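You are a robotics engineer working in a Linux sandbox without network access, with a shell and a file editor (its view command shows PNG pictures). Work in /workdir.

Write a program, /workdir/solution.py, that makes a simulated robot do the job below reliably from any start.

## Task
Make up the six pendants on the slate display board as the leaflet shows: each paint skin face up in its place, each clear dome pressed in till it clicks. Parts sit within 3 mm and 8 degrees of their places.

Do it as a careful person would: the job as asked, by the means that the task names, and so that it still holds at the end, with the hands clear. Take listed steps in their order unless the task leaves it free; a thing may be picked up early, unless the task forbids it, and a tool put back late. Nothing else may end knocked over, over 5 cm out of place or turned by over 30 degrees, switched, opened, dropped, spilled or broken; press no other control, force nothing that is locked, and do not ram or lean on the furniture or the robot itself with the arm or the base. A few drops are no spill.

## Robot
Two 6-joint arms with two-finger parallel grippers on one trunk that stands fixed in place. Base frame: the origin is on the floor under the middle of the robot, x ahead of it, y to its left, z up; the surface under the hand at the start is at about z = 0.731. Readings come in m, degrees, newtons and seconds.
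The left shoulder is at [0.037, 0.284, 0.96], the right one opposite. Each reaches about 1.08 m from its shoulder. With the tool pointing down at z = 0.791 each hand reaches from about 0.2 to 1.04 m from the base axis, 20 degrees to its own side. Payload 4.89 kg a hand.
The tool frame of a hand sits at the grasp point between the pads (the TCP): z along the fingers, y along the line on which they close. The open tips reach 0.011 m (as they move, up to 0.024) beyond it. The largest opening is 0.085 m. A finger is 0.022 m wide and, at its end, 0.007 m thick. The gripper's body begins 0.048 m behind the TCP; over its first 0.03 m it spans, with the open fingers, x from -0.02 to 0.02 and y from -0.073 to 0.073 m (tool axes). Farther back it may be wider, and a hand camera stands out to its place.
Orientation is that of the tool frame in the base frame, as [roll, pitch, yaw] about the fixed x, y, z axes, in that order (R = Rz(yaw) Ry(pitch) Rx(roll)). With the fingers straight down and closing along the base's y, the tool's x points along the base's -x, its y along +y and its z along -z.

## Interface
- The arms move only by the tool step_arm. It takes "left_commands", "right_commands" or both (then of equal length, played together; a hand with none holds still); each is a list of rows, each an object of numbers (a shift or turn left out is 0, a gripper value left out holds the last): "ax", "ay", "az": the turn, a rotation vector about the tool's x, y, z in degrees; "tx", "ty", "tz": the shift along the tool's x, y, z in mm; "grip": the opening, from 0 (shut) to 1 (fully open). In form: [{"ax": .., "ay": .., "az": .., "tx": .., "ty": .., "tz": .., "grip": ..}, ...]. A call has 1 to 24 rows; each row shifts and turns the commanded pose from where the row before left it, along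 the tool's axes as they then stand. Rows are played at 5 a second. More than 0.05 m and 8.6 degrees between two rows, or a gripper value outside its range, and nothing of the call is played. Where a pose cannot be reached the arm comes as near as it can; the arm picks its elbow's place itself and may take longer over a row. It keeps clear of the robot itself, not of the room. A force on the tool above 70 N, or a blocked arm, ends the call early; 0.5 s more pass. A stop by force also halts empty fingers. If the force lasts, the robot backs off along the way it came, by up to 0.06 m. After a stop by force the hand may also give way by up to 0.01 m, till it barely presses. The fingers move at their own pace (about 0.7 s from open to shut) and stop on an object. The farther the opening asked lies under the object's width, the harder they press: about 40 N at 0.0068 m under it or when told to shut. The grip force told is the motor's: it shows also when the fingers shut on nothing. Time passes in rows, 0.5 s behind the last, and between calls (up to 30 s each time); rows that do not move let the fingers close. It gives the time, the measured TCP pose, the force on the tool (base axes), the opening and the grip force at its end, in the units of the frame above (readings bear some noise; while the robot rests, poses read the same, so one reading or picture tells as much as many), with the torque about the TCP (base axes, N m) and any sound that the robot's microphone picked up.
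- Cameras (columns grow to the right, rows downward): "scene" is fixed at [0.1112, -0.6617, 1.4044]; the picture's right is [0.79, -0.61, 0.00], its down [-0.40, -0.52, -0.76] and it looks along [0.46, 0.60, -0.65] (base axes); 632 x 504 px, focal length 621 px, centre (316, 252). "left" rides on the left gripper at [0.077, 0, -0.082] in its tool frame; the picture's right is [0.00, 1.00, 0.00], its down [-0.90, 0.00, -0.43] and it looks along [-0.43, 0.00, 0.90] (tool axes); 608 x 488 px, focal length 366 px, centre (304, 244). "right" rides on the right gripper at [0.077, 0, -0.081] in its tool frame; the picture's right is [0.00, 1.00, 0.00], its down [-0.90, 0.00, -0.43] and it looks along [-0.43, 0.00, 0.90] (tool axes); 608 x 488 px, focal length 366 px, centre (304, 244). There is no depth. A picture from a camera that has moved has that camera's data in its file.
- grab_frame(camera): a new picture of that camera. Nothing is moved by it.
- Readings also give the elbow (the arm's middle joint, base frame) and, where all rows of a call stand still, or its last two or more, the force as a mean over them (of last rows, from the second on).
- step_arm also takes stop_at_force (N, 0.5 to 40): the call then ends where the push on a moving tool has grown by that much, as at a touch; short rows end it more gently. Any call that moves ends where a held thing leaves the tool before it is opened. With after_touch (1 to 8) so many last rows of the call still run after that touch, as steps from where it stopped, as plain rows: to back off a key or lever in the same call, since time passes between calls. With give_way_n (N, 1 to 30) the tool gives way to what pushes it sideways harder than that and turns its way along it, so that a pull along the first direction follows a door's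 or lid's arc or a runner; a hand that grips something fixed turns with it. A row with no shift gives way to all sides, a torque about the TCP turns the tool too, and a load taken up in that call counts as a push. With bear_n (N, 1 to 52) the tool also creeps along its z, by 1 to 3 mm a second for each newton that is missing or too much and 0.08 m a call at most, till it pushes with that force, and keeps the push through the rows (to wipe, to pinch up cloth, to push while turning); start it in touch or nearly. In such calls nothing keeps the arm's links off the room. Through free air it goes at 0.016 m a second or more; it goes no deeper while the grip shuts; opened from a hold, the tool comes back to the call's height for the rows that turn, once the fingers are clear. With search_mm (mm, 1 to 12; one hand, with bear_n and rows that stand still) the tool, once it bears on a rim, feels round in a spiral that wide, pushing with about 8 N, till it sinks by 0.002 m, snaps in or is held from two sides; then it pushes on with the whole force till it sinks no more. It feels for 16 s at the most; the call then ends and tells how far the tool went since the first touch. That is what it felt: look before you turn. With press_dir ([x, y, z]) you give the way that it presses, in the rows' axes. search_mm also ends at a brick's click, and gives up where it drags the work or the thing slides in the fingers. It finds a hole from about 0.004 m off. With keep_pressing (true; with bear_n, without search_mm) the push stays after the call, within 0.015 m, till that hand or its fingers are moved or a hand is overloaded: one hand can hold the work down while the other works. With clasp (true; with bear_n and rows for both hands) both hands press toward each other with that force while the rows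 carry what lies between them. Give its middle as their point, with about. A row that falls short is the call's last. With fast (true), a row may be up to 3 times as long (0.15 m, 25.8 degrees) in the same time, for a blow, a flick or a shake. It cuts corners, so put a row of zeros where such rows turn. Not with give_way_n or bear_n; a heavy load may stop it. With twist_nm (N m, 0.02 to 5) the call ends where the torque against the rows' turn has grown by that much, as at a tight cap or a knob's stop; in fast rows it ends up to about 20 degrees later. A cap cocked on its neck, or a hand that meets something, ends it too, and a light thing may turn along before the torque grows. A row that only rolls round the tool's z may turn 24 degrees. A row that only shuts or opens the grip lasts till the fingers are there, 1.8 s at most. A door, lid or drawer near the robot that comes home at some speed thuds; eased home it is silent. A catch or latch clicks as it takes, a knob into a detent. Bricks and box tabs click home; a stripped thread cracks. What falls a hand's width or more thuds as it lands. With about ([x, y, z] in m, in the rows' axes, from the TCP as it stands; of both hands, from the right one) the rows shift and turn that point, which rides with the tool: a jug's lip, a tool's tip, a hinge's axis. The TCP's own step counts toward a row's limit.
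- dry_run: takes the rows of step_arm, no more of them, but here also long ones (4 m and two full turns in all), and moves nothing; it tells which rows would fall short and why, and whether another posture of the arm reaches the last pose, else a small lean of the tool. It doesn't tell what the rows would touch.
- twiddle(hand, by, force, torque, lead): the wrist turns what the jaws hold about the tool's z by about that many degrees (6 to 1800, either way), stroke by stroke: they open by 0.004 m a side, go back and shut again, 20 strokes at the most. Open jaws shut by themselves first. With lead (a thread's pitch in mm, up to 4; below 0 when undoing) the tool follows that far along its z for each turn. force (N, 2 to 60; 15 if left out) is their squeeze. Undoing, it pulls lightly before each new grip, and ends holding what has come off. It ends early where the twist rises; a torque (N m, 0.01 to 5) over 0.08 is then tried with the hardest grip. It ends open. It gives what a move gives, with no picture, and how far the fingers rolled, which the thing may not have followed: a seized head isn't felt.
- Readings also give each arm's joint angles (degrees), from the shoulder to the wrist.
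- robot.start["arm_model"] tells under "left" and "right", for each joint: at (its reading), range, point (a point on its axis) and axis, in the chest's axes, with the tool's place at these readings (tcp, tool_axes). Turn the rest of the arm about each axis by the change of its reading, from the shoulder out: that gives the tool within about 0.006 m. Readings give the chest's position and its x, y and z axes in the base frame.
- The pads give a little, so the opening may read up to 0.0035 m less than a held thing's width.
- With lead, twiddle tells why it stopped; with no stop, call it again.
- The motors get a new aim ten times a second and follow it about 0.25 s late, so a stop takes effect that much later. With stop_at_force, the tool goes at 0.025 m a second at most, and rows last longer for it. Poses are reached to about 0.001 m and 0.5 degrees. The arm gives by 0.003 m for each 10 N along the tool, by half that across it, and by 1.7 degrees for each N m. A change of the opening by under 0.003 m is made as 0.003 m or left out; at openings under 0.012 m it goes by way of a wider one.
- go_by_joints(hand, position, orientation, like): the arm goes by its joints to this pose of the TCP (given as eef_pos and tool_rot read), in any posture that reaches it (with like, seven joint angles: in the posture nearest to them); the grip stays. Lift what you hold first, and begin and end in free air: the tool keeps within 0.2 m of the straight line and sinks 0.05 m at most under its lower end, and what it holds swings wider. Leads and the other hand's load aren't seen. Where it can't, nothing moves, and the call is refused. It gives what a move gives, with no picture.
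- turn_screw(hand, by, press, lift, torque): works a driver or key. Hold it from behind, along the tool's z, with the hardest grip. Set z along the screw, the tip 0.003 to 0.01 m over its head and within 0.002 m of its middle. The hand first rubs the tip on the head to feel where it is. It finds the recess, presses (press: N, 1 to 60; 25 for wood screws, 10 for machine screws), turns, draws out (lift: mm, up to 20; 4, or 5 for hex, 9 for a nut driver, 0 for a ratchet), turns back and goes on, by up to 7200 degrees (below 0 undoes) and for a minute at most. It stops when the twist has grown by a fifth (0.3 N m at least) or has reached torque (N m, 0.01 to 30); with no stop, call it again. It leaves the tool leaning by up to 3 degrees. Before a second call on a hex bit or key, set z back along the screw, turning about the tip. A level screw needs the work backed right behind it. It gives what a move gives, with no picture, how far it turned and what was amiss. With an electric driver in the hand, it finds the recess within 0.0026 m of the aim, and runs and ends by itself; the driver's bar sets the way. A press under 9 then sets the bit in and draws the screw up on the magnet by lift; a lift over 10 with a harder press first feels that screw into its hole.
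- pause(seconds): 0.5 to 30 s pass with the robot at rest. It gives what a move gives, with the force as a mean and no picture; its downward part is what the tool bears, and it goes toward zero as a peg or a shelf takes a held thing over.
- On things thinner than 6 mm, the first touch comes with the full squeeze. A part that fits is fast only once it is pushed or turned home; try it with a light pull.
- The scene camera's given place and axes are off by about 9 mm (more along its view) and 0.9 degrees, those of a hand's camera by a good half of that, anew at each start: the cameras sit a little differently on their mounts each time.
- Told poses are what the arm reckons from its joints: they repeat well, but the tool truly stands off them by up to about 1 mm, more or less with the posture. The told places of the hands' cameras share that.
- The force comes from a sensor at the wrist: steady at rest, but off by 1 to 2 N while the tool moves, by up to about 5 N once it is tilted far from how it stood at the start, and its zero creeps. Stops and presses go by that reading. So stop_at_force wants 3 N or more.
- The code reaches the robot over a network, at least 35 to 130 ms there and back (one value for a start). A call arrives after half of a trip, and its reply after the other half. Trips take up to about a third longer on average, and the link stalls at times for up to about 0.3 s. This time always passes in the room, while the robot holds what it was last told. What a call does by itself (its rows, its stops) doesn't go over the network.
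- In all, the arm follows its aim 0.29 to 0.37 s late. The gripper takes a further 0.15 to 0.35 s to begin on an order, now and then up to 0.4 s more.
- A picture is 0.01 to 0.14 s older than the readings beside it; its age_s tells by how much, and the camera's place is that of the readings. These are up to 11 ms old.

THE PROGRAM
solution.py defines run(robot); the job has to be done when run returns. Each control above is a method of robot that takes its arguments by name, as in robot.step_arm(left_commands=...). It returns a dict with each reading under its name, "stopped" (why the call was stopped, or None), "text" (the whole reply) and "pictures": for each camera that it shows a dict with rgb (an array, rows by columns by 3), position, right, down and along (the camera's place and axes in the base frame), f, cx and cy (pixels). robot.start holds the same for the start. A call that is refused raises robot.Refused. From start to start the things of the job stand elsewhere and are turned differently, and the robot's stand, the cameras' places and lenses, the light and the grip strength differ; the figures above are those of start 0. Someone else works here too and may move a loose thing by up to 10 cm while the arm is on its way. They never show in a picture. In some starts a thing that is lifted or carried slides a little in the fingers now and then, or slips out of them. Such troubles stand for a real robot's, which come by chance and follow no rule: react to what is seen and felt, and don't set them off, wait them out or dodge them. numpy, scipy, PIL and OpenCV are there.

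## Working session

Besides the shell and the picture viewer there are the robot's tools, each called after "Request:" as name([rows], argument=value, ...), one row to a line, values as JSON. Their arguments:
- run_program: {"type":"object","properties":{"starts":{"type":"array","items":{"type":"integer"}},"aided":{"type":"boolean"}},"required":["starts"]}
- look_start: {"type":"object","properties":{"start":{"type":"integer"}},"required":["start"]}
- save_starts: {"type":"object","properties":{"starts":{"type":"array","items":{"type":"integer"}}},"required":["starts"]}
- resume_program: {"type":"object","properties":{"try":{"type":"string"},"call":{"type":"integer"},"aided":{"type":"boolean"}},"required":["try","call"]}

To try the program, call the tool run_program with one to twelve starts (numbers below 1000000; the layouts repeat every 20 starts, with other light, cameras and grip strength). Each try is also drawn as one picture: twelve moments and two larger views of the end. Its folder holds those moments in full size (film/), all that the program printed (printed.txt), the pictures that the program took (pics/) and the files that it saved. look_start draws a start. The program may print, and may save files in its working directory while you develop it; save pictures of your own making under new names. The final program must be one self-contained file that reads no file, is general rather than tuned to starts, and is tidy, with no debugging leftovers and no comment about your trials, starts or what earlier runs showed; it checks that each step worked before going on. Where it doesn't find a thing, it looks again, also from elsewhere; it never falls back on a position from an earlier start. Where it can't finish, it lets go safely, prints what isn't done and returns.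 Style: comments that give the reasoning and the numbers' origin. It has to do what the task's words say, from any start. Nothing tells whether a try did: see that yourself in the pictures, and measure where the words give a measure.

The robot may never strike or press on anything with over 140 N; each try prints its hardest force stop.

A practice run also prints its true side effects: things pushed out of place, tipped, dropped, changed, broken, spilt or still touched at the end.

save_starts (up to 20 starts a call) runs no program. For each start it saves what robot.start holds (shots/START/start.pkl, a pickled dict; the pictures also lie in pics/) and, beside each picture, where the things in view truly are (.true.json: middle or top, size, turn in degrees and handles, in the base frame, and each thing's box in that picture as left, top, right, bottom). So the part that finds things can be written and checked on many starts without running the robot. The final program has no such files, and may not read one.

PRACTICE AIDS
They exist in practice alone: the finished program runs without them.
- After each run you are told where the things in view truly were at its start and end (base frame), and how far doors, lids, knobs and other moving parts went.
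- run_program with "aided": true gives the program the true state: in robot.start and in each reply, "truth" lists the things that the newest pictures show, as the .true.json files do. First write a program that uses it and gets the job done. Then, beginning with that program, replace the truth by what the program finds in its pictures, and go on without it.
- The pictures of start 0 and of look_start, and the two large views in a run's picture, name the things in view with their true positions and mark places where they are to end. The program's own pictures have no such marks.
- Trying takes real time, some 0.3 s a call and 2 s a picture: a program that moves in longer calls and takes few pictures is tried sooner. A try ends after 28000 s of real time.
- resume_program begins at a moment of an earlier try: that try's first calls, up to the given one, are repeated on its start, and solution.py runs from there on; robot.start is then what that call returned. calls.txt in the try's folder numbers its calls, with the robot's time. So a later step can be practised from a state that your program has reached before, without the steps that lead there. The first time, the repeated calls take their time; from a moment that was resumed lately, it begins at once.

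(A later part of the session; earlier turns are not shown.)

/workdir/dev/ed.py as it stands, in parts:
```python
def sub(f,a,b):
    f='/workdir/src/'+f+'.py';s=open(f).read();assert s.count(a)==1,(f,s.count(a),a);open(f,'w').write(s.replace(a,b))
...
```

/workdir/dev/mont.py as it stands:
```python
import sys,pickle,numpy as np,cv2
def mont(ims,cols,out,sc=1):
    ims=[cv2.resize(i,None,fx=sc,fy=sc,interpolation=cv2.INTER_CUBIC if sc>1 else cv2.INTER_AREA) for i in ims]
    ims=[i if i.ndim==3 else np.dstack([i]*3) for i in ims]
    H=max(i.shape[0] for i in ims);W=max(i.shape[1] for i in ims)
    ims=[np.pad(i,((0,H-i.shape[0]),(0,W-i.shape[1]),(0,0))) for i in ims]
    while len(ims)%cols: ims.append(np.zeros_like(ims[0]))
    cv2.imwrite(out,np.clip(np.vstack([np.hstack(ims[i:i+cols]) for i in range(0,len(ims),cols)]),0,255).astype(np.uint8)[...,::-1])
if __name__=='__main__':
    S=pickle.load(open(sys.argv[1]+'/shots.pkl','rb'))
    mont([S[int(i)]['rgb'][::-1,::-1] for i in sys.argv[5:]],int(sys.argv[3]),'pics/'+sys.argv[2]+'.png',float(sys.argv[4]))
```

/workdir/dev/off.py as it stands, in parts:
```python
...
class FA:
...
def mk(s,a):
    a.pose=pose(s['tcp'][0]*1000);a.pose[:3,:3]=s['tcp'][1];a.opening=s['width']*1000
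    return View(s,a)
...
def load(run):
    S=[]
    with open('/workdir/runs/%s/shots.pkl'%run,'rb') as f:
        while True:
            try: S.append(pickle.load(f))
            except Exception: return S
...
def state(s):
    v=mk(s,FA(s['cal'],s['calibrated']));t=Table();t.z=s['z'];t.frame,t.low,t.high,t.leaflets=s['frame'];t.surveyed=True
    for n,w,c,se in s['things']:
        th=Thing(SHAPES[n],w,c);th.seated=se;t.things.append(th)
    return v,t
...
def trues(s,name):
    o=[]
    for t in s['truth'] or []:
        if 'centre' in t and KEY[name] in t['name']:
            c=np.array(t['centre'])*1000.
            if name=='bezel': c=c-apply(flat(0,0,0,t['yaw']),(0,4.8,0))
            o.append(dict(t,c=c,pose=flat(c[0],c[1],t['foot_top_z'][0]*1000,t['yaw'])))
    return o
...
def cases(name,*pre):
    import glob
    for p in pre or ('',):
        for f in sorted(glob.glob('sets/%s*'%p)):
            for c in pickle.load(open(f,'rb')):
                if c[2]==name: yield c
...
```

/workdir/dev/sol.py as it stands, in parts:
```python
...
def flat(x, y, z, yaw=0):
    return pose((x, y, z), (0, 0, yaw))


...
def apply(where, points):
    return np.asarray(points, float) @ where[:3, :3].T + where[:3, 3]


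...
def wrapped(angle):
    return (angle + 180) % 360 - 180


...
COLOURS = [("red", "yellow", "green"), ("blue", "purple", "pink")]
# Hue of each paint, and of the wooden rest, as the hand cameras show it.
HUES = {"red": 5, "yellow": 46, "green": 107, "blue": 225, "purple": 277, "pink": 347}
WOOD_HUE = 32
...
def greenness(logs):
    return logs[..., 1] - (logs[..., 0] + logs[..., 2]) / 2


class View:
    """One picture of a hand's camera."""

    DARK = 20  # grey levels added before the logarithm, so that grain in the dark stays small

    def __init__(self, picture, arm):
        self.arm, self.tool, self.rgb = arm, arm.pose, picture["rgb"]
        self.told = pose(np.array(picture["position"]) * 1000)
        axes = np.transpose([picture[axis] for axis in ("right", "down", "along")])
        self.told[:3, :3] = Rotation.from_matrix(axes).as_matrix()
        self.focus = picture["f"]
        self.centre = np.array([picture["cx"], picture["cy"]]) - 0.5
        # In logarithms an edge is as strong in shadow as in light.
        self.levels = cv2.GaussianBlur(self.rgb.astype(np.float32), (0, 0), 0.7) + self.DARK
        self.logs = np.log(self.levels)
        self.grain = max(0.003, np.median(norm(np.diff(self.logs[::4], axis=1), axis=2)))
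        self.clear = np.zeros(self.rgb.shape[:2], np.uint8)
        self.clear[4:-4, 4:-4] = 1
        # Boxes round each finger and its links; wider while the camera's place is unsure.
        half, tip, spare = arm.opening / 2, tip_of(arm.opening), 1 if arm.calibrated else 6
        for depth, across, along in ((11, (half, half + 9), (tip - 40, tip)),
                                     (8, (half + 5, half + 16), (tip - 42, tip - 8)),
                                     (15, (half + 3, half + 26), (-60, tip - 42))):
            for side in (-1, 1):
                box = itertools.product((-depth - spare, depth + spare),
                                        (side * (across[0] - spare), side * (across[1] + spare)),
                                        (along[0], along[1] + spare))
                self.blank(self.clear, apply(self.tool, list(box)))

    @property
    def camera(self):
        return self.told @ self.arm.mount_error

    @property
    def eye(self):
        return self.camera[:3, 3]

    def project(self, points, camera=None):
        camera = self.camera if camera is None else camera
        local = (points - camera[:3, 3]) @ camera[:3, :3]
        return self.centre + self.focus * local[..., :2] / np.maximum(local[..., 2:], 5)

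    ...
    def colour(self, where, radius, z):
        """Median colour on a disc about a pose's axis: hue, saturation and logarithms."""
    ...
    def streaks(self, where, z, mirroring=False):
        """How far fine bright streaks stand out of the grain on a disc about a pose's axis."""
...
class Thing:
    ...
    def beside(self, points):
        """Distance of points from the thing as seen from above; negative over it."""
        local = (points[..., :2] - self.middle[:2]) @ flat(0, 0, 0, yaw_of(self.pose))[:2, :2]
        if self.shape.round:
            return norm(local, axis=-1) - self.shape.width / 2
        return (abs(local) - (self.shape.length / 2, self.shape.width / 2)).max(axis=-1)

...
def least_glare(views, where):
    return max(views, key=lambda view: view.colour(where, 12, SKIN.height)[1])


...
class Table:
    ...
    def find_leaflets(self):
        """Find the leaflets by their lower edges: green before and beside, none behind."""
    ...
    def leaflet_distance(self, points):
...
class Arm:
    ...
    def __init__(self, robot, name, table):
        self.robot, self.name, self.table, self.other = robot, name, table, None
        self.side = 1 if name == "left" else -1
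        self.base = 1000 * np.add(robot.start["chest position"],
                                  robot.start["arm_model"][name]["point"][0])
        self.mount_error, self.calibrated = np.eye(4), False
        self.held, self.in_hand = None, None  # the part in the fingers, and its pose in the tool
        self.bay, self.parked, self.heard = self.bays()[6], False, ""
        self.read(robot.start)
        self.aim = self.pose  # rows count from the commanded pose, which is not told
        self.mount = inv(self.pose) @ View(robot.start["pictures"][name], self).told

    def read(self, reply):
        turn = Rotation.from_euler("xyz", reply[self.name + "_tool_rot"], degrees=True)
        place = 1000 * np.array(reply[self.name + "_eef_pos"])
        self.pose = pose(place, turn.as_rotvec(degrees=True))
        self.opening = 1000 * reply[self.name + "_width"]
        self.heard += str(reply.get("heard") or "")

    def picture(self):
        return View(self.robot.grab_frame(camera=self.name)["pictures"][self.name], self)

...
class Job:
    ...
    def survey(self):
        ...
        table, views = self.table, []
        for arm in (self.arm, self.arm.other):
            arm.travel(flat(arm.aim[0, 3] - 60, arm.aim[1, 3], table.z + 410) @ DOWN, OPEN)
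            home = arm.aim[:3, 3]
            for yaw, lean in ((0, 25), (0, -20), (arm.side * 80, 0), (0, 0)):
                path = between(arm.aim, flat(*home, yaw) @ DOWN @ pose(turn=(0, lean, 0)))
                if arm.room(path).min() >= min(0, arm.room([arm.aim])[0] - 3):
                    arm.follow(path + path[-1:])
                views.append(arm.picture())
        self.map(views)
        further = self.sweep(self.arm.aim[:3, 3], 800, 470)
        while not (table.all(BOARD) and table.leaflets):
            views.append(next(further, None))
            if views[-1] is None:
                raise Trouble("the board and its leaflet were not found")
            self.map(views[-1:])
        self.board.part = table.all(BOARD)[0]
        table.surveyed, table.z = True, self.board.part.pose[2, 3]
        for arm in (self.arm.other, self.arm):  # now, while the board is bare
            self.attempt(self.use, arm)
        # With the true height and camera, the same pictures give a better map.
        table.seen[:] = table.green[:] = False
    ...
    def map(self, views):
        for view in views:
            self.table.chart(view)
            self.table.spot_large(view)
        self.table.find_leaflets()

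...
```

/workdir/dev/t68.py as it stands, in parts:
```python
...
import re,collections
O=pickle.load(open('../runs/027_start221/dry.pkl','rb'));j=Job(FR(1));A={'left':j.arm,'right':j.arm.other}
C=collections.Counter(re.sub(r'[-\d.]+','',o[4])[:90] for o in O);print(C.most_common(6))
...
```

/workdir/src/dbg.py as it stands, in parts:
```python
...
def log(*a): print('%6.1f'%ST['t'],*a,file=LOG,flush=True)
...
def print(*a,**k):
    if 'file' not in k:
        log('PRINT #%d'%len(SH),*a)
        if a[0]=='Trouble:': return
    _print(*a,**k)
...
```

```bash
cd /workdir; cat src/dbg.py src/x_drop.py src/x_flip.py; cat dev/off.py dev/ed.py dev/build.sh dev/mksurv.py dev/t71.py dev/t72.py dev/ev.sh dev/lg.sh dev/t52.py; ls dev/survs | tr '\n' ' '
```

```text
import pickle,time,sys,traceback
LOG=open('log.txt','w');SH=[];ST={'t':0,'t0':time.time()}
def log(*a): print('%6.1f'%ST['t'],*a,file=LOG,flush=True)
np.set_printoptions(precision=2,suppress=True,linewidth=220)
def P(w): return '(%.1f %.1f %.1f y%.1f t%.1f)'%(*w[:3,3],yaw_of(w),tilt_of(w))
def pic(self):
    r=self.robot.grab_frame(camera=self.name);p=r["pictures"][self.name];ST['truth']=r.get('truth') or []
    d=dict(p,hand=self.name,tcp=(self.pose[:3,3]/1000,self.pose[:3,:3]),width=self.opening/1000,cal=offset(np.eye(4),self.mount_error),calibrated=self.calibrated,truth=r.get('truth'),z=self.table.z,
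           things=[(t.shape.name,t.pose.copy(),t.colour,t.seated) for t in self.table.things],held=self.held and (self.held.shape.name,self.in_hand.copy()),
           frame=(self.table.frame,self.table.low,self.table.high,self.table.leaflets))
    d['why']='/'.join(f.name for f in traceback.extract_stack()[-7:-1] if f.name not in('w','attempt','work','look_at','look_from','<genexpr>'))
    with open('shots.pkl','ab') as f: pickle.dump(d,f)
    SH.append(0);v=View(p,self);v.idx=len(SH)-1
    return v
Arm.picture=pic
def near(w,name):
    o=[]
    for t in ST.get('truth',[]):
        if 'centre' in t and name in t['name']:
            c=np.array(t['centre'])*1000
            if name=='bezel': c=c-apply(flat(0,0,0,t['yaw']),(0,4.8,0))
            if norm(c[:2]-w[:2,3])<20: o.append('TRUE d(%.1f %.1f) foot%.0f y%d t%d'%(*(w[:2,3]-c[:2]),t['foot_top_z'][0]*1000,t['yaw'],t['tilt']))
    return ' '.join(o)
def wrap(cls,name,post):
    f=getattr(cls,name)
    def w(*a,**k):
        r=f(*a,**k);m=post(r,*a,**k)
        if m: log(name,m)
        return r
    setattr(cls,name,w)
_fit=fit;FITS=[]
def fit(*a,**k):
    r=_fit(*a,**k);FITS.append(r);del FITS[:-40];return r
def rd(r,s,rep):
    ST['t']=rep['time'];ST['F']=rep[s.name+'_ft_force']
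    st=rep.get('stopped')
    if rep.get('heard') or (st and 'as was asked' not in st): return '%s %s F%s'%(rep.get('heard'),st,ST['F'])
wrap(Arm,'read',rd)
wrap(Arm,'calibrate',lambda r,s,t:'%s %s on %s %s %s'%(s.name,offset(np.eye(4),s.mount_error),t.shape.name,P(t.pose),near(t.pose,t.shape.name)))
wrap(Arm,'lower',lambda r,s,*a:'touch %s tips %.1f'%(r,apply(s.pose,(0,0,tip_of(s.opening)))[2]-s.table.z)+(' foot %.1f'%((s.pose@s.in_hand)[2,3]-s.table.z) if s.held else ''))
wrap(Job,'survey',lambda r,s:'z %.1f '%s.table.z+' '.join('%s(%d,%d)'%(t.colour or t.shape.name,*t.pose[:2,3]) for t in s.table.things))
wrap(Job,'find',lambda r,s,seat:'=== %s try %d #%d %s'%(seat.name,seat.tries,len(SH),P(r.pose)))
wrap(Job,'examine',lambda r,s,t:'#%d %s level %s %s'%(len(SH)-1,P(t.part.pose),t.part.level,near(t.part.pose,t.part.shape.name)))
_pick=Job.pick
def pick(s,t,*a):
    log('pick',t.arm.name,'cost %.1f open %.0f tool'%(t.cost,t.opening),P(t.part.pose@t.grasp),'->',P(t.place@t.grasp))
    FITS.clear()
    try: return _pick(s,t,*a)
    finally: log('picked #%d'%(len(SH)-1),' '.join('%s %.2f'%(P(f[0]),f[1]) for f in FITS),FITS and near(FITS[-1][0],t.part.shape.name))
Job.pick=pick
_ch=Job.check_hold
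def ch(s,*a):
    b=s.arm.in_hand.copy();FITS.clear();r=_ch(s,*a);h=s.arm.in_hand
    log('hold #%d w%.1f'%(r.idx,s.arm.opening),'at',h[:3,3],'d',h[:3,3]-b[:3,3],'rot',b[:3,:3]@offset(b,h)[3:],'sc %.2f %.2f'%(FITS[0][1],max(f[1] for f in FITS)));return r
Job.check_hold=ch
wrap(Job,'locate_holder',lambda r,s,seat,v:'#%d %s %.2f %s'%(v[0].idx,P(FITS[-1][0]),FITS[-1][1],near(FITS[-1][0],seat.holder.shape.name)))
wrap(Job,'sits',lambda r,s,seat,p:'%s #%d %s %.2f %s'%(r,len(SH)-1,offset(seat.pose,p.pose),0,near(p.pose,p.shape.name)))
wrap(Job,'press',lambda r,s,seat:str(r))
wrap(Job,'drag',lambda r,s,p:'DRAGGED '+P(p.pose))
_loc=Table.locate
def loc(s,v,p):
    m='LOC%d '%len(v)+'%s %d %d %.0f %.0f %.0f %s %d'%(p.shape.name,v[0].idx,v[1].idx,*p.middle[:2],yaw_of(p.pose),p.colour,p.spread);sp=p.spread
    r=_loc(s,v,p)
    if sp>22 or not r or not p.level and tilt_of(p.pose)>5: log(m,r)
    return r
Table.locate=loc
wrap(Job,'gather',lambda r,s,seat:'GATHERED')
wrap(Job,'lay_down',lambda r,s,p:'LAID '+P(p))
_fo=Arm.follow
def fo(s,path,*a):
    try: return _fo(s,path,*a)
    except Trouble as e:
        if 'short' in str(e): log('SHORT',s.name,P(path[-1]),'got',P(s.pose),offset(path[-1],s.pose),ST['F'],'room %.0f reach %.0f'%(s.room(path).min(),s.posture(np.array(path))[2].min()),'/'.join(f.name for f in traceback.extract_stack()[-6:-1]))
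        raise
Arm.follow=fo
_print=print
def print(*a,**k):
    if 'file' not in k:
        log('PRINT #%d'%len(SH),*a)
        if a[0]=='Trouble:': return
    _print(*a,**k)
def run(robot):
    try: Job(robot).work()
    except BaseException: log(traceback.format_exc());raise
    finally: log('END real %.0f cpu %.0f pics %d'%(time.time()-ST['t0'],time.process_time(),len(SH)))

import random
_init=Job.__init__
def init(self,robot):
    _init(self,robot);step=robot.step_arm;rnd=random.Random(int(1e5*robot.start['left_eef_pos'][0])+int(robot.start['pictures']['left']['rgb'].sum()));left={}
    class R:
        def __getattr__(s,n): return getattr(robot,n)
        def step_arm(s,**k):
            arm=self.arm;key=arm.name+'_commands'
            if arm.held and list(k)==[key] and len(k[key])>2:
                p=arm.aim;rows=k[key]
                for i,r in enumerate(rows):
                    p=nudged(p,np.array([r[a] for a in('tx','ty','tz','ax','ay','az')]))
                    d=np.hypot(r['tx'],r['ty']);over=self.board.part.beside(p[None,:3,3])[0]<10
                    if d>8 and rnd.random()<(DROP if over else DROP/4) and left.get(id(arm.held),0)<1:
                        left[id(arm.held)]=left.get(id(arm.held),0)+1
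                        rows=rows[:i+3];rows[i]['grip']=(arm.held.shape.width+7)/85
                        log('INJECT',arm.held.shape.name)
                        rep=step(**{key:rows+[{'tx':0}]*2});rep['stopped']='injected';return rep
            return step(**k)
    self.arm.robot=self.arm.other.robot=R()
Job.__init__=init
DROP=0.12

def work(self):
    self.survey();t=self.table;self.missed=self.board.part.middle
    def ex(part,seat):
        tr=self.direct(part,seat);self.use(tr.arm);self.examine(tr)
    def turn(part,seat):
        t0=time.time();tr,_=self.plan(part,seat);log('PLAN %.1fs'%(time.time()-t0),tr and P(tr.place))
        if tr is None: raise Trouble('noplan')
        self.use(tr.arm);self.pick(tr);self.lay_down(tr.place)
    def flip(p): p.pose=p.pose@pose(p.shape.middle,(0,180,0))@pose(-p.shape.middle)
    def one(seat):
        part=self.part=self.find(seat);part.failures+=[None]*6;ex(part,seat);flip(part);turn(part,seat);ex(part,seat)
        if part.shape is SKIN and not part.overturned: flip(part)
        if part.overturned: turn(part,seat);ex(part,seat)
    for k in (14,2,8,15,3,9,16,10,17):
        if not self.attempt(one,self.Z(k)):
            self.attempt(self.arm.rise,CARRY)
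            if self.arm.held: self.arm.lower(80,3);self.arm.let_go();self.arm.rise(CARRY)
def Z(self,k):
    s=self.seats[k];return Seat(s.name,s.shape,self.board,flat(0,0,25),s.colour)
Job.work=work;Job.Z=Z
import pickle,sys,time
from sol import *
from mont import mont
np.set_printoptions(precision=2,suppress=True,linewidth=170)
cv2.setNumThreads(1)
class FA:
    def __init__(s,cal=np.zeros(6),c=False): s.mount_error=pose(cal[:3],cal[3:]);s.calibrated=c
def mk(s,a):
    a.pose=pose(s['tcp'][0]*1000);a.pose[:3,:3]=s['tcp'][1];a.opening=s['width']*1000
    return View(s,a)
def draw(v,items,sc=1,box=None,mask=True,gain=1.3):
    im=np.clip(v.rgb*gain,0,255).astype(np.uint8)
    if mask: im[cv2.morphologyEx(v.clear,cv2.MORPH_GRADIENT,np.ones((2,2),np.uint8))>0]=(0,120,255)
    im=cv2.resize(im,None,fx=sc,fy=sc,interpolation=cv2.INTER_CUBIC)
    for e,w,*lab in items:
        t=Trace(v,e,w)
        if not t.usable: continue
        uv=v.project(apply(w,t.points))
        for u,k in zip(uv,t.weights): cv2.circle(im,tuple(np.round((u+.5)*sc-.5).astype(int)),1 if sc>1 else 0,(255,0,0) if k<.4 else (255,255,0),-1)
        if lab: cv2.putText(im,lab[0],tuple((uv.mean(0)*sc+[-20,-18]).astype(int)),0,.4,(255,80,255),1)
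    if box:
        c=(v.project(apply(items[0][1],[[0,0,5]]))[0]*sc).astype(int);im=np.pad(im,((box,box),(box,box),(0,0)))[max(0,c[1]):c[1]+2*box,max(0,c[0]):c[0]+2*box]
    return im
def load(run):
    S=[]
    with open('/workdir/runs/%s/shots.pkl'%run,'rb') as f:
        while True:
            try: S.append(pickle.load(f))
            except Exception: return S
SHAPES={s.name:s for s in (BOARD,STRIP,BEZEL,SKIN,DOME,REST,MAT)}
def state(s):
    v=mk(s,FA(s['cal'],s['calibrated']));t=Table();t.z=s['z'];t.frame,t.low,t.high,t.leaflets=s['frame'];t.surveyed=True
    for n,w,c,se in s['things']:
        th=Thing(SHAPES[n],w,c);th.seated=se;t.things.append(th)
    return v,t
KEY={'strip':'display strip','bezel':'bezel','skin':'skin disc','dome':'dome','board':'display board'}
def trues(s,name):
    o=[]
    for t in s['truth'] or []:
        if 'centre' in t and KEY[name] in t['name']:
            c=np.array(t['centre'])*1000.
            if name=='bezel': c=c-apply(flat(0,0,0,t['yaw']),(0,4.8,0))
            o.append(dict(t,c=c,pose=flat(c[0],c[1],t['foot_top_z'][0]*1000,t['yaw'])))
    return o
def runs(*pre):
    import glob
    return [d.split('/')[-1] for p in pre for d in sorted(glob.glob('/workdir/runs/%s*'%p))]
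class FR:
    Refused=ValueError
    def __init__(s,n): s.start=pickle.load(open('/workdir/shots/%d/start.pkl'%(n%20),'rb'))
def job(run,i,S=None):
    S=S or load(run);j=Job(FR(int(run.split('start')[1])));v,t=state(S[i]);keep=t.frame,t.low,t.high
    for s in S[:i]:
        if s['why'].endswith('survey') or 'survey/sweep' in s['why']:
            cal=[x['cal'] for x in S if x['hand']==s['hand']][-1];t.chart(mk(s,FA(cal,True)))
    t.frame,t.low,t.high=keep;j.table=j.arm.table=j.arm.other.table=t;j.board.part=t.all(BOARD)[0]
    for a in (j.arm,j.arm.other):
        B=a.bays();a.bay=a.pose=a.aim=[b for b,r in zip(B,a.room(B)) if r>10][0]
    for seat in j.seats:
        if seat.parent.part:
            for th in t.all(seat.shape):
                if th.seated and apart(th.pose,seat.pose)<8: seat.part=th
    return j
def cases(name,*pre):
    import glob
    for p in pre or ('',):
        for f in sorted(glob.glob('sets/%s*'%p)):
            for c in pickle.load(open(f,'rb')):
                if c[2]==name: yield c
def locs(*pre):
    import glob
    for p in pre or ('',):
        for f in sorted(glob.glob('locs/%s*'%p)):
            for r,i,n,x,y,yaw,col,sp,S in pickle.load(open(f,'rb')):
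                V=[state(s)[0] for s in S];tb=state(S[-1])[1];q=min(tb.all(SHAPES[n]),key=lambda t:norm(t.middle[:2]-(x,y)));q.spread=sp
                T=[t for s in S for t in trues(s,n) if norm(t['c'][:2]-(x,y))<sp*1.6 and not(t['tilt']<2 and t['c'][2]>tb.z+25)]
                yield r,i,V,tb,q,list({tuple(np.round(t['c'])):t for t in T}.values())
def sub(f,a,b):
    f='/workdir/src/'+f+'.py';s=open(f).read();assert s.count(a)==1,(f,s.count(a),a);open(f,'w').write(s.replace(a,b))
def cut(f,a,b,new=''):
    f='/workdir/src/'+f+'.py';s=open(f).read();assert s.count(a)==1,(f,s.count(a),a);i=s.index(a);j=s.index(b,i);open(f,'w').write(s[:i]+new+s[j:])
#!/bin/bash
# usage: build.sh [extra files...]
cd /workdir; cat src/p[0-9].py > dev/sol.py; cat dev/sol.py "$@" > solution.py
from off import *
import os
done=set()
for r in runs('0')[::-1]:
    n=r.split('start')[1]
    if n in done or not os.path.exists('/workdir/runs/%s/shots.pkl'%r): continue
    S=[]
    with open('/workdir/runs/%s/shots.pkl'%r,'rb') as f:
        for i in range(60):
            try: S.append(pickle.load(f))
            except Exception: break
    if not S or not isinstance(S[0],dict) or 'why' not in S[0]: continue
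    ii=[k for k,s in enumerate(S) if 'examine' in s['why']]
    V=[s for s in S if s['why'].endswith('survey') or 'survey/sweep' in s['why']]
    if not ii or len(V)<8: continue
    done.add(n);last=dict(S[ii[0]])
    for s in V: s['cal']=[x['cal'] for x in S if x['hand']==s['hand']][-1]
    pickle.dump((V,last),open('survs/'+n,'wb'))
print(sorted(done))
from off import *
ims=[]
for r in runs('025','028'):
    S=[]
    with open('/workdir/runs/%s/shots.pkl'%r,'rb') as f:
        for i in range(45): S.append(pickle.load(f))
    i=[k for k,s in enumerate(S) if 'examine' in s['why']][0]
    j=job(r,i,S);t=j.table
    im=np.zeros(t.seen.shape+(3,),np.uint8);im[t.seen]=90;im[t.green]=(60,170,60)
    im[t.leaflet_distance(np.dstack([t.cells,np.full(t.seen.shape,t.z+1)]))<0,0]=230
    for th in t.things: im[th.beside(t.cells)<0]=(60,60,255) if not th.shape.round else (255,255,0)
    im=np.ascontiguousarray(im[20:270,30:-30][::-1,::-1]);cv2.putText(im,r[-3:],(5,20),0,.7,(255,255,255),2);ims.append(im)
mont(ims,4,'/workdir/pics/a.png',.75)
from off import *
import glob
ims=[]
for f in sorted(glob.glob('survs/*'))[-60:]:
    V,last=pickle.load(open(f,'rb'));im=np.zeros((150,150,3),np.uint8)
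    for c,h in ((0,'left'),(1,'right')):
        L=np.vstack([np.log(cv2.blur(s['rgb'].astype('f'),(5,5))[:330:3,::3]+2).reshape(-1,3) for s in V if s['hand']==h]);L=L[L.mean(1)>3.2]
        H=np.histogram2d(L[:,1]-L[:,2],L[:,1]-L[:,0],150,[(-.2,.8),(-.5,.5)])[0];im[...,c]=np.clip(np.sqrt(H)*14,0,255)
    im[:,75,2]=200;im[30,:,2]=200;cv2.putText(im,f[6:],(3,14),0,.5,(255,255,255),1);ims.append(im)
mont(ims,10,'/workdir/pics/a.png',1)
#!/bin/bash
for d in /workdir/runs/$1*; do echo == $(basename $d); awk '/LOC/{l=1;if($NF=="False")print;next} /examine/&&l{print} {l=0} /INJECT|PRINT|LAID|DRAG|END|GATHER|Traceback|Error/{print}' $d/log.txt | cut -c1-${2:-120} | head -${3:-70}; done
#!/bin/bash
# lg.sh run from to  (picture numbers)
awk -v a=$2 -v b=$3 '{if (match($0,/#[0-9]+/)) n=substr($0,RSTART+1,RLENGTH-1)+0; if (n>=a && n<=b) print}' /workdir/runs/$1/log.txt | cut -c1-${4:-165}
from off import *
import collections
for name in sys.argv[1:]:
  C=collections.Counter();last=None
  for r,j,n,p,lv,a,b in cases(name):
    if last is not None and norm(p[:2]-last)<6: continue
    last=p[:2];v,tb=state(b);V=[state(a)[0],v];sh=SHAPES[name]
    q=min([t for t in tb.all(sh) if not t.seated],key=lambda t:norm(t.middle[:2]-p[:2]));q.pose=flat(p[0]+5,p[1]-4,p[2]);t0=time.time();ok=tb.locate(V,q)
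    T=[t['tilt'] for t in trues(b,name) if norm(t['c'][:2]-p[:2])<15]
    good=ok and q.level and not q.overturned and lv;C[good]+=1
    if not good: print(name,r,j,'was t%.0f'%p[4],lv,'now',ok,'t%.0f'%tilt_of(q.pose),q.level,'true',T,'%.1fs'%(time.time()-t0),flush=True)
  print(name,C)
0 100 101 103 104 105 106 107 108 109 114 116 117 118 119 200 201 202 203 204 205 206 207 208 209 210 211 212 213 214 215 216 217 218 219 220 221 222 224 227 230 231 233 235 241 41 
```

```bash
cd /workdir/dev; cat > t73.py <<'E'
from off import *
import glob
def tint(rgbs):
    logs=np.vstack([np.log(cv2.resize(np.float32(r),None,fx=1/6,fy=1/6,interpolation=cv2.INTER_AREA)+2).reshape(-1,3) for r in rgbs])
    logs=logs[logs.mean(1)>3.4]
    t=logs-logs.mean(1,keepdims=True)
    g=greenness(t)
    m=np.median(t[g>np.percentile(g,80)],axis=0)
    for _ in range(5): m=np.median(t[norm(t-m,axis=1)<0.06],axis=0)
    return m,(norm(t-m,axis=1)<0.06).mean()
if __name__=='__main__':
  R=[]
  for f in sorted(glob.glob('survs/*')):
    V,last=pickle.load(open(f,'rb'));o=[]
    for h in ('left','right'):
        m,sh=tint([s['rgb'] for s in V if s['hand']==h][:4]);o+=[m[1]-m[0],m[1]-m[2],sh];R.append(o[-3:])
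    print(f[6:],np.array(o))
  R=np.array(R);print(np.median(R,0),R.std(0),R.min(0),R.max(0))
E
python t73.py
```

```text
0 [0.14 0.14 0.38 0.11 0.19 0.53]
100 [0.09 0.21 0.41 0.11 0.17 0.54]
101 [0.09 0.19 0.41 0.11 0.2  0.56]
103 [0.11 0.14 0.45 0.09 0.14 0.51]
104 [0.08 0.22 0.42 0.06 0.22 0.52]
105 [0.11 0.2  0.43 0.04 0.2  0.49]
106 [0.1  0.16 0.47 0.11 0.13 0.55]
107 [0.07 0.22 0.46 0.05 0.22 0.49]
108 [0.12 0.2  0.51 0.1  0.17 0.47]
109 [0.11 0.16 0.49 0.09 0.17 0.5 ]
114 [0.09 0.17 0.35 0.09 0.19 0.53]
116 [0.11 0.19 0.45 0.1  0.19 0.53]
117 [0.03 0.25 0.45 0.05 0.22 0.53]
118 [0.1  0.19 0.5  0.08 0.16 0.28]
119 [0.08 0.19 0.4  0.09 0.18 0.54]
200 [0.09 0.2  0.38 0.07 0.21 0.52]
201 [0.11 0.22 0.46 0.07 0.19 0.53]
202 [0.14 0.15 0.38 0.13 0.17 0.42]
203 [0.01 0.26 0.47 0.07 0.2  0.48]
204 [0.1  0.21 0.44 0.12 0.21 0.54]
205 [0.09 0.19 0.43 0.1  0.15 0.56]
206 [0.1  0.18 0.4  0.08 0.18 0.4 ]
207 [0.14 0.16 0.45 0.11 0.2  0.51]
208 [0.09 0.19 0.43 0.11 0.15 0.47]
209 [0.05 0.19 0.51 0.06 0.19 0.52]
210 [0.05 0.23 0.43 0.08 0.22 0.58]
211 [0.11 0.22 0.45 0.07 0.2  0.51]
212 [0.11 0.22 0.49 0.13 0.21 0.39]
213 [0.04 0.19 0.5  0.11 0.13 0.55]
214 [0.07 0.21 0.44 0.09 0.2  0.47]
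215 [0.08 0.21 0.41 0.05 0.24 0.4 ]
216 [0.12 0.17 0.45 0.09 0.19 0.49]
217 [0.09 0.19 0.4  0.08 0.19 0.32]
218 [0.07 0.23 0.51 0.07 0.22 0.23]
219 [0.06 0.24 0.43 0.09 0.21 0.51]
220 [0.11 0.15 0.42 0.15 0.14 0.52]
221 [0.1  0.16 0.43 0.1  0.2  0.56]
222 [0.09 0.18 0.39 0.13 0.19 0.5 ]
224 [0.11 0.19 0.46 0.1  0.18 0.47]
227 [0.09 0.18 0.44 0.07 0.19 0.42]
230 [0.08 0.18 0.41 0.09 0.18 0.52]
231 [0.09 0.17 0.42 0.24 0.09 0.51]
233 [0.1  0.21 0.51 0.07 0.23 0.58]
235 [0.1  0.15 0.45 0.11 0.16 0.53]
241 [0.11 0.16 0.41 0.06 0.23 0.55]
41 [0.05 0.25 0.41 0.06 0.23 0.56]
[0.09 0.19 0.47] [0.03 0.03 0.06] [0.01 0.09 0.23] [0.24 0.26 0.58]
```

```bash
cd /workdir/dev; cat > e100.py <<'E'
from ed import *
sub('p2','''        # In logarithms an edge is as strong in shadow as in light.
        self.levels = cv2.GaussianBlur(self.rgb.astype(np.float32), (0, 0), 0.7) + self.DARK
        self.logs = np.log(self.levels)
        self.grain = max(0.003, np.median(norm(np.diff(self.logs[::4], axis=1), axis=2)))
''','''        self.develop()
''')
sub('p2','''    @property
    def camera(self):''','''    def develop(self):
        """Balance the colours and take logarithms, in which an edge is as strong in shadow
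        as in light."""
        balanced = np.float32(self.rgb * self.arm.gains)
        self.levels = cv2.GaussianBlur(balanced, (0, 0), 0.7) + self.DARK
        self.logs = np.log(self.levels)
        self.grain = max(0.003, np.median(norm(np.diff(self.logs[::4], axis=1), axis=2)))

    @property
    def camera(self):''')
sub('p2','''class View:''','''def white_balance(views):
    """Gains that undo the cast of a camera and the light. In views from high up, the
    greenest of the common colours is the table top's, and that is known."""
    colours = np.vstack([cv2.blur(view.rgb, (6, 6))[::6, ::6].reshape(-1, 3) for view in views])
    logs = np.log(colours[colours.mean(axis=1) > min(28, colours.mean() / 2)] + 2.0)
    tints = logs - logs.mean(axis=1, keepdims=True)
    tint = np.median(tints[greenness(tints) >= np.percentile(greenness(tints), 80)], axis=0)
    for _ in range(6):
        tint = np.average(tints, 0, np.exp(-np.sum((tints - tint) ** 2, axis=1) / 0.04 ** 2))
    return np.exp(TOP_TINT - tint)


class View:''')
sub('p1','''# Hue of each paint, and of the wooden rest, as the hand cameras show it.
''','''# As an average hand camera shows them: the table top's logarithms of red, green and blue
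# less their mean, and the hues of the paints and of the wooden rest.
TOP_TINT = np.array([0, 0.095, -0.095])
''')
sub('p4','''        self.mount_error, self.calibrated = np.eye(4), False
''','''        self.gains, self.mount_error, self.calibrated = np.ones(3), np.eye(4), False
''')
sub('p5','''                views.append(arm.picture())
        self.map(views)
''','''                views.append(arm.picture())
            arm.gains = white_balance(views[-4:])
        for view in views:
            view.develop()
        self.map(views)
''')
sub('dbg',"calibrated=self.calibrated,","calibrated=self.calibrated,gains=self.gains,")
E
python e100.py; ./build.sh src/dbg.py
python - <<'E'
s=open('off.py').read()
s=s.replace("s.calibrated=c\n","s.calibrated=c;s.gains=np.ones(3)\n")
s=s.replace("    return View(s,a)\n","    a.gains=GAINS[CUR[0]][s['hand']] if CUR[0] in GAINS else s.get('gains',np.ones(3))\n    return View(s,a)\n")
s=s.replace("class FA:","import os\nGAINS=pickle.load(open('gains.pkl','rb')) if os.path.exists('gains.pkl') else {};CUR=[None]\ndef cur(r): CUR[0]=r.split('start')[-1].split('/')[-1]\nclass FA:")
s=s.replace("def load(run):\n","def load(run):\n    cur(run)\n")
s=s.replace("if c[2]==name: yield c","if c[2]==name: cur(c[0]);yield c")
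s=s.replace("                V=[state(s)[0] for s in S];tb","                cur(r);V=[state(s)[0] for s in S];tb")
s=s.replace("    S=S or load(run);","    cur(run);S=S or load(run);")
open('off.py','w').write(s)
E
cat > mkgains.py <<'E'
from off import *
import glob
G={}
for f in sorted(glob.glob('survs/*')):
    V,last=pickle.load(open(f,'rb'))
    G[f[6:]]={h:white_balance([mk(s,FA()) for s in V if s['hand']==h][:4]) for h in ('left','right')}
pickle.dump(G,open('gains.pkl','wb'));print(G['231'],G['203'],G['218'],G['118'])
E
python mkgains.py; ls sets | tr '\n' ' '; cat mkset.py
cat > t74.py <<'E'
from off import *
import collections
D=collections.defaultdict(list)
for r,j,n,p,lv,a,b in cases('skin'):
    if CUR[0] not in GAINS: continue
    T=[t for t in trues(b,'skin') if norm(t['c'][:2]-p[:2])<8]
    if not T or T[0]['tilt']>3: continue
    row=[]
    for c in (None,CUR[0]):
        CUR[0]=c;V=[state(a)[0],state(b)[0]];w=flat(*p[:3]);h,s,_=least_glare(V,w).colour(w,12,4);row+=[wrapped(h) if h>320 else h,s]
    D[T[0]['name']].append(row)
for k,R in D.items():
    R=np.array(R);print(k,len(R),'med',np.median(R,0),'sd',R.std(0),'min',R.min(0),'max',R.max(0))
E
python t74.py
```

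```text
{'left': array([1.  , 1.01, 0.99]), 'right': array([1.14, 0.99, 0.89])} {'left': array([0.92, 1.  , 1.08]), 'right': array([0.98, 1.  , 1.02])} {'left': array([0.97, 1.  , 1.03]), 'right': array([0.97, 1.  , 1.03])} {'left': array([1., 1., 1.]), 'right': array([1.  , 1.01, 0.99])}
016_start103.pkl 016_start118.pkl 017_start108.pkl 017_start109.pkl 017_start114.pkl 017_start116.pkl 017_start117.pkl 017_start119.pkl 018_start200.pkl 018_start201.pkl 018_start202.pkl 018_start204.pkl 018_start205.pkl 018_start206.pkl 018_start207.pkl 018_start210.pkl 018_start211.pkl 018_start212.pkl 018_start213.pkl 018_start215.pkl 021_start207.pkl from off import *
import re
# all successful examine pairs -> sets/RUN.pkl
import os;os.makedirs('sets',exist_ok=True)
for r in runs(*sys.argv[1:]):
    S=load(r);out=[];name=None
    for l in open('/workdir/runs/%s/log.txt'%r):
        if '===' in l: name=[n for n in('strip','bezel','skin','dome') if n in l][0]
        m=re.search(r'examine #(\d+) \((\S+) (\S+) (\S+) y(\S+) t(\S+)\) level (\w+)',l)
        if m:
            j=int(m[1]);out.append((r[-3:],j,name,np.array([float(m[k]) for k in range(2,7)]),m[7]=='True',S[j-1],S[j]))
    pickle.dump(out,open('sets/%s.pkl'%r,'wb'));del S
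red paint skin disc 38 med [4.2  0.69 4.36 0.7 ] sd [1.61 0.1  1.19 0.1 ] min [0.9  0.52 1.69 0.51] max [8.28 0.86 7.11 0.87]
yellow paint skin disc 24 med [45.89  0.8  45.5   0.79] sd [1.83 0.07 0.92 0.07] min [40.98  0.67 43.92  0.68] max [48.72  0.93 48.14  0.93]
green paint skin disc 40 med [107.51   0.63 106.8    0.64] sd [3.72 0.09 3.15 0.09] min [ 96.98   0.47 101.35   0.48] max [113.34   0.73 113.8    0.73]
blue paint skin disc 38 med [225.44   0.6  225.58   0.59] sd [1.98 0.08 1.86 0.09] min [221.6    0.42 220.98   0.42] max [229.85   0.73 229.44   0.72]
purple paint skin disc 23 med [277.22   0.58 278.02   0.58] sd [5.27 0.07 4.4  0.06] min [267.18   0.45 268.53   0.43] max [290.14   0.69 289.43   0.69]
pink paint skin disc 23 med [-12.82   0.42 -12.39   0.44] sd [4.17 0.03 3.32 0.03] min [-22.68   0.37 -18.49   0.37] max [-4.    0.49 -8.05  0.47]
```

```bash
cd /workdir/dev; cat > t75.py <<'E'
from off import *
import glob
def chart(f):
    V,last=pickle.load(open(f,'rb'));cur(f);_,t=state(last)
    for s in V: t.chart(mk(s,FA(s['cal'],True)))
    t.find_leaflets();return t
def pic(t,lab):
    im=np.zeros(t.seen.shape+(3,),np.uint8);im[t.seen]=90;im[t.green]=(60,170,60)
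    im[t.leaflet_distance(np.dstack([t.cells,np.full(t.seen.shape,t.z+1)]))<0,0]=230
    for th in t.things: im[th.beside(t.cells)<0]=(60,60,255) if not th.shape.round else (255,255,0)
    l=t.cells@t.frame[:2,:2];d=np.minimum(l-t.low,t.high-l).min(2);im[abs(d)<3]=255
    im=np.ascontiguousarray(im[20:270,30:-30][::-1,::-1]);cv2.putText(im,lab,(5,20),0,.8,(255,255,255),2);return im
if __name__=='__main__':
    F=['survs/'+a for a in sys.argv[1:]]
    mont([pic(chart(f),f[6:]) for f in F],4,'/workdir/pics/a.png',.75)
E
python t75.py $(seq 200 219) 224 231 227 235
```

```text
(no output)
```

View /workdir/pics/a.png

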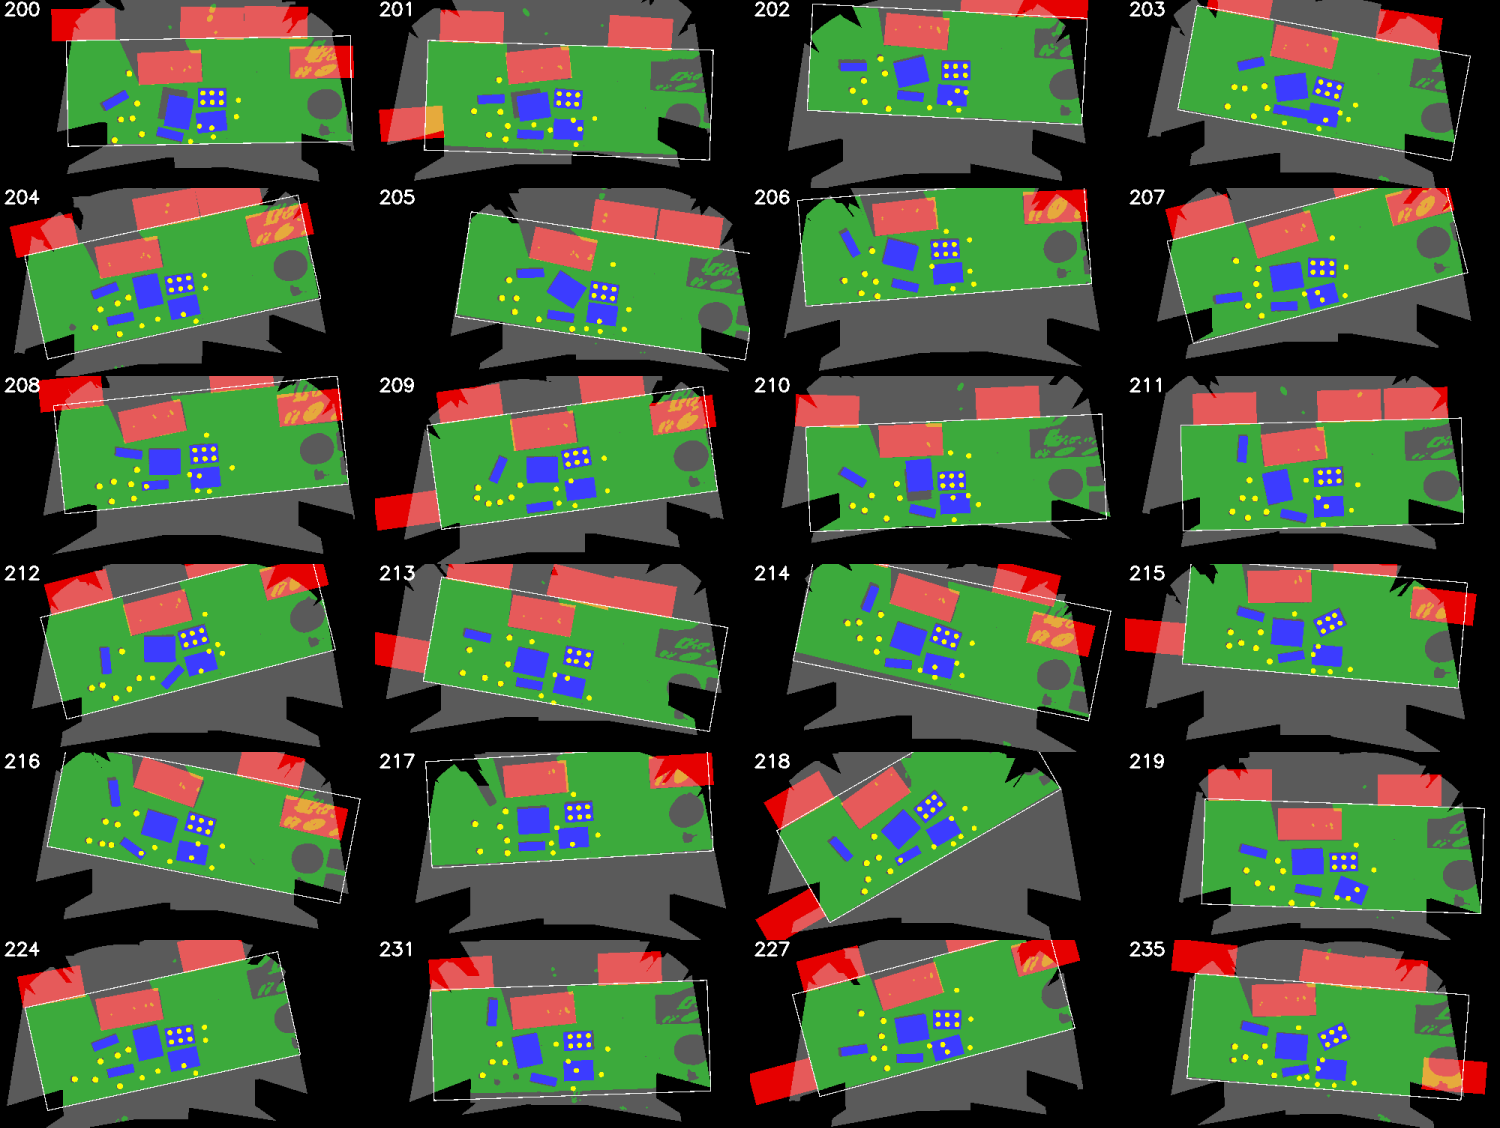

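```bash
cd /workdir/dev; ./lg.sh 028_start222 160 300 150 | grep -v "^ *[0-9.]* \(hold\|locate_holder\)" | head -90
```

```text
1119.5 PRINT #160 Trouble: the fingers met something on the way down
1121.2 find === yellow skin try 4 #160 (829.9 40.9 746.3 y-56.0 t180.0)
1133.7 examine #161 (830.0 41.0 746.3 y174.0 t180.0) level True 
1148.6 examine #163 (829.4 41.1 746.3 y-125.0 t180.0) level True 
1148.6 pick right cost 125.2 open 48 tool (829.4 25.3 761.4 y-90.0 t115.0) -> (694.6 392.0 765.5 y60.0 t130.0)
1159.5 lower touch True tips 14.1
1159.5 picked #163  []
1159.5 PRINT #164 Trouble: the fingers met something on the way down
1161.2 find === yellow skin try 5 #164 (829.4 41.1 746.3 y-125.0 t180.0)
1173.7 examine #165 (830.1 40.9 746.3 y69.0 t180.0) level True 
1188.4 examine #167 (829.5 40.9 746.3 y79.0 t180.0) level True 
1188.4 pick right cost 130.1 open 48 tool (829.5 25.1 761.4 y-90.0 t115.0) -> (694.6 392.0 765.6 y60.0 t130.0)
1201.3 lower touch True tips 14.8
1201.3 picked #167  []
1201.3 PRINT #168 Trouble: the fingers met something on the way down
1203.0 find === yellow skin try 6 #168 (829.5 40.9 746.3 y79.0 t180.0)
1216.2 examine #169 (829.9 40.8 746.3 y58.0 t180.0) level True 
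1216.2 pick left cost 181.6 open 48 tool (829.9 40.8 765.6 y-60.0 t180.0) -> (700.1 401.4 765.6 y-60.0 t180.0)
1233.6 lower touch False tips 2.5
1237.3 picked #169  []
1237.3 INJECT skin
1239.2 read None injected F[-0.6, -0.6, -0.1]
1241.1 PRINT #170 Trouble: the part has slipped out
1241.1 find === yellow skin try 7 #170 (793.0 143.6 752.3 y57.9 t0.0)
1251.7 LOC3 skin 170 171 793 144 58 yellow 80 False
1283.6 PRINT #174 Trouble: the part is no longer where it was seen
1283.6 find === yellow skin try 8 #174 (822.7 52.0 735.1 y-0.0 t0.3)
1291.8 examine #175 (820.3 54.5 746.3 y-163.0 t180.0) level True TRUE d(0.3 0.5) foot743 y99 t180
1309.5 examine #177 (819.9 54.2 746.3 y146.0 t180.0) level True TRUE d(-0.1 0.2) foot743 y99 t180
1309.5 pick right cost 109.2 open 48 tool (824.0 38.9 761.4 y-75.0 t115.0) -> (614.0 364.2 765.6 y90.0 t130.0)
1320.2 lower touch True tips 14.0
1320.2 picked #177  []
1320.2 PRINT #178 Trouble: the fingers met something on the way down
1321.8 find === yellow skin try 9 #178 (819.9 54.2 746.3 y146.0 t180.0)
1334.3 examine #179 (820.0 54.1 746.3 y-178.0 t180.0) level True TRUE d(-0.0 0.1) foot743 y99 t180
1348.4 examine #181 (819.6 54.1 742.3 y-6.0 t0.0) level True TRUE d(-0.4 0.1) foot743 y99 t180
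1360.9 examine #183 (819.9 54.4 746.3 y24.0 t180.0) level True TRUE d(-0.1 0.4) foot743 y99 t180
1366.8 pick right cost 119.3 open 48 tool (824.0 39.1 761.4 y-75.0 t115.0) -> (614.0 364.2 765.6 y90.0 t130.0)
1377.3 lower touch True tips 14.1
1377.3 picked #183  []
1377.3 PRINT #184 Trouble: the fingers met something on the way down
1379.0 find === yellow skin try 10 #184 (819.9 54.4 746.3 y24.0 t180.0)
1391.5 examine #185 (820.0 54.1 746.3 y68.0 t180.0) level True TRUE d(-0.0 0.1) foot743 y99 t180
1405.7 examine #187 (819.6 54.1 746.3 y-108.0 t180.0) level True TRUE d(-0.4 0.1) foot743 y99 t180
1405.7 pick right cost 111.1 open 48 tool (823.7 38.8 761.4 y-75.0 t115.0) -> (614.0 364.2 765.5 y90.0 t130.0)
1415.9 lower touch True tips 14.6
1415.9 picked #187  []
1415.9 PRINT #188 Trouble: the fingers met something on the way down
1417.6 find === yellow skin try 11 #188 (819.6 54.1 746.3 y-108.0 t180.0)
1422.5 SHORT right (420.5 -672.6 1072.3 y-35.0 t180.0) got (416.5 -670.6 1070.1 y-35.3 t179.7) [ 4.43 -0.69  2.17 -0.1  -0.3   0.3 ] [0.0, 1.4, -0.7] 
1422.5 PRINT #188 Trouble: the arm fell short of its goal
1422.5 find === yellow skin try 12 #188 (819.6 54.1 746.3 y-108.0 t180.0)
1431.2 examine #189 (820.0 53.9 746.3 y37.0 t180.0) level True TRUE d(-0.0 -0.1) foot743 y99 t180
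1445.2 examine #191 (819.7 54.2 746.3 y-109.1 t180.0) level True TRUE d(-0.3 0.2) foot743 y99 t180
1445.2 pick right cost 132.1 open 48 tool (823.7 38.9 761.4 y-75.1 t115.0) -> (614.0 364.2 765.5 y90.0 t130.0)
1455.4 lower touch True tips 14.3
1455.4 picked #191  []
1455.4 PRINT #192 Trouble: the fingers met something on the way down
1457.1 find === yellow skin try 13 #192 (819.7 54.2 746.3 y-109.1 t180.0)
1469.6 examine #193 (820.3 53.9 746.3 y-27.0 t180.0) level True TRUE d(0.3 -0.1) foot743 y99 t180
1483.7 examine #195 (819.6 54.1 746.3 y172.0 t180.0) level True TRUE d(-0.4 0.1) foot743 y99 t180
1483.7 pick right cost 109.5 open 48 tool (823.7 38.8 761.4 y-75.0 t115.0) -> (614.0 364.2 765.6 y90.0 t130.0)
1494.2 lower touch True tips 14.0
1494.2 picked #195  []
1494.2 PRINT #196 Trouble: the fingers met something on the way down
1495.8 find === yellow skin try 14 #196 (819.6 54.1 746.3 y172.0 t180.0)
1508.3 examine #197 (820.3 54.2 746.3 y55.0 t180.0) level True TRUE d(0.3 0.2) foot743 y99 t180
1522.5 examine #199 (819.6 54.0 742.3 y-93.0 t0.0) level True TRUE d(-0.4 -0.0) foot743 y99 t180
1535.3 examine #201 (820.2 54.2 746.3 y27.0 t180.0) level True TRUE d(0.2 0.2) foot743 y99 t180
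1541.0 pick right cost 131.3 open 46 tool (820.2 38.4 761.4 y-90.0 t115.0) -> (614.0 364.2 765.6 y90.0 t130.0)
1550.8 lower touch True tips 21.4
1550.8 picked #201  []
1550.8 PRINT #202 Trouble: the fingers met something on the way down
1552.2 find === yellow skin try 15 #202 (820.2 54.2 746.3 y27.0 t180.0)
1557.1 SHORT right (420.5 -672.6 1072.3 y-35.0 t180.0) got (420.4 -675.8 1063.7 y-34.9 t179.4) [-1.75 -2.72  8.57 -0.6   0.   -0.1 ] [0.0, 1.6, -0.7] 
1557.1 PRINT #202 Trouble: the arm fell short of its goal
1557.1 find === yellow skin try 16 #202 (820.2 54.2 746.3 y27.0 t180.0)
1565.8 examine #203 (820.1 54.1 746.3 y-170.0 t180.0) level True TRUE d(0.1 0.1) foot743 y99 t180
1579.9 examine #205 (819.9 54.0 746.3 y77.0 t180.0) level True TRUE d(-0.1 0.0) foot743 y99 t180
1579.9 pick right cost 117.8 open 48 tool (824.0 38.8 761.4 y-75.0 t115.0) -> (614.0 364.2 765.6 y90.0 t130.0)
1590.3 lower touch True tips 14.2
1590.3 picked #205  []
1590.3 PRINT #206 Trouble: the fingers met something on the way down
1592.2 find === green skin try 1 #206 (743.8 -61.2 761.9 y0.0 t0.2)
1604.0 examine #207 (744.2 -61.3 761.3 y-89.3 t0.0) level True TRUE d(0.2 -0.3) foot762 y-89 t0
1604.0 pick left cost 0.2 open 48 tool (744.2 -61.3 784.6 y45.7 t180.0) -> (814.3 122.5 792.1 y58.4 t180.0)
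1614.2 lower touch False tips 21.4
1617.4 picked #209 (744.6 -60.4 761.4 y-89.3 t0.2) 0.79 (744.1 -60.6 761.4 y-89.3 t0.3) 0.77 TRUE d(0.1 0.4) foot762 y-89 t0
1617.4 INJECT skin
1620.1 read None injected F[-0.5, -0.7, -1.0]
```

```bash
cd /workdir/dev; grep -c "slipped" ../runs/025*/log.txt ../runs/018*/log.txt | tr '\n' ' ' | sed 's/..\/runs\///g; s/\/log.txt//g'; echo; grep -h -B8 slipped ../runs/025*/log.txt ../runs/018*/log.txt | grep "===" | awk '{print $4,$5}' | sort | uniq -c; cat > t76.py <<'E'
from off import *
S=load('028_start222');ims=[]
for i in (176,177,180,181,186,187,198,199):
    v,t=state(S[i]);w=flat(819.8,54.1,742.3);c=v.project(apply(w,[[0,0,4]]))[0].astype(int)
    im=cv2.resize(v.rgb[c[1]-45:c[1]+45,c[0]-45:c[0]+45],None,fx=4,fy=4,interpolation=cv2.INTER_CUBIC)
    cv2.putText(im,'%d %.3f'%(i,v.streaks(w,2)),(4,20),0,.7,(255,255,255),2);ims.append(im)
mont(ims,4,'/workdir/pics/a.png',1)
E
python t76.py
```

```text
025_start203:0 025_start205:1 025_start206:1 025_start208:0 025_start209:1 025_start212:1 025_start214:0 025_start216:0 025_start217:0 025_start218:0 025_start219:0 025_start220:0 018_start200:0 018_start201:0 018_start202:0 018_start204:0 018_start205:3 018_start206:0 018_start207:0 018_start210:3 018_start211:1 018_start212:2 018_start213:0 018_start215:0 
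      7 bezel of
      3 dome of
      2 pink skin
```

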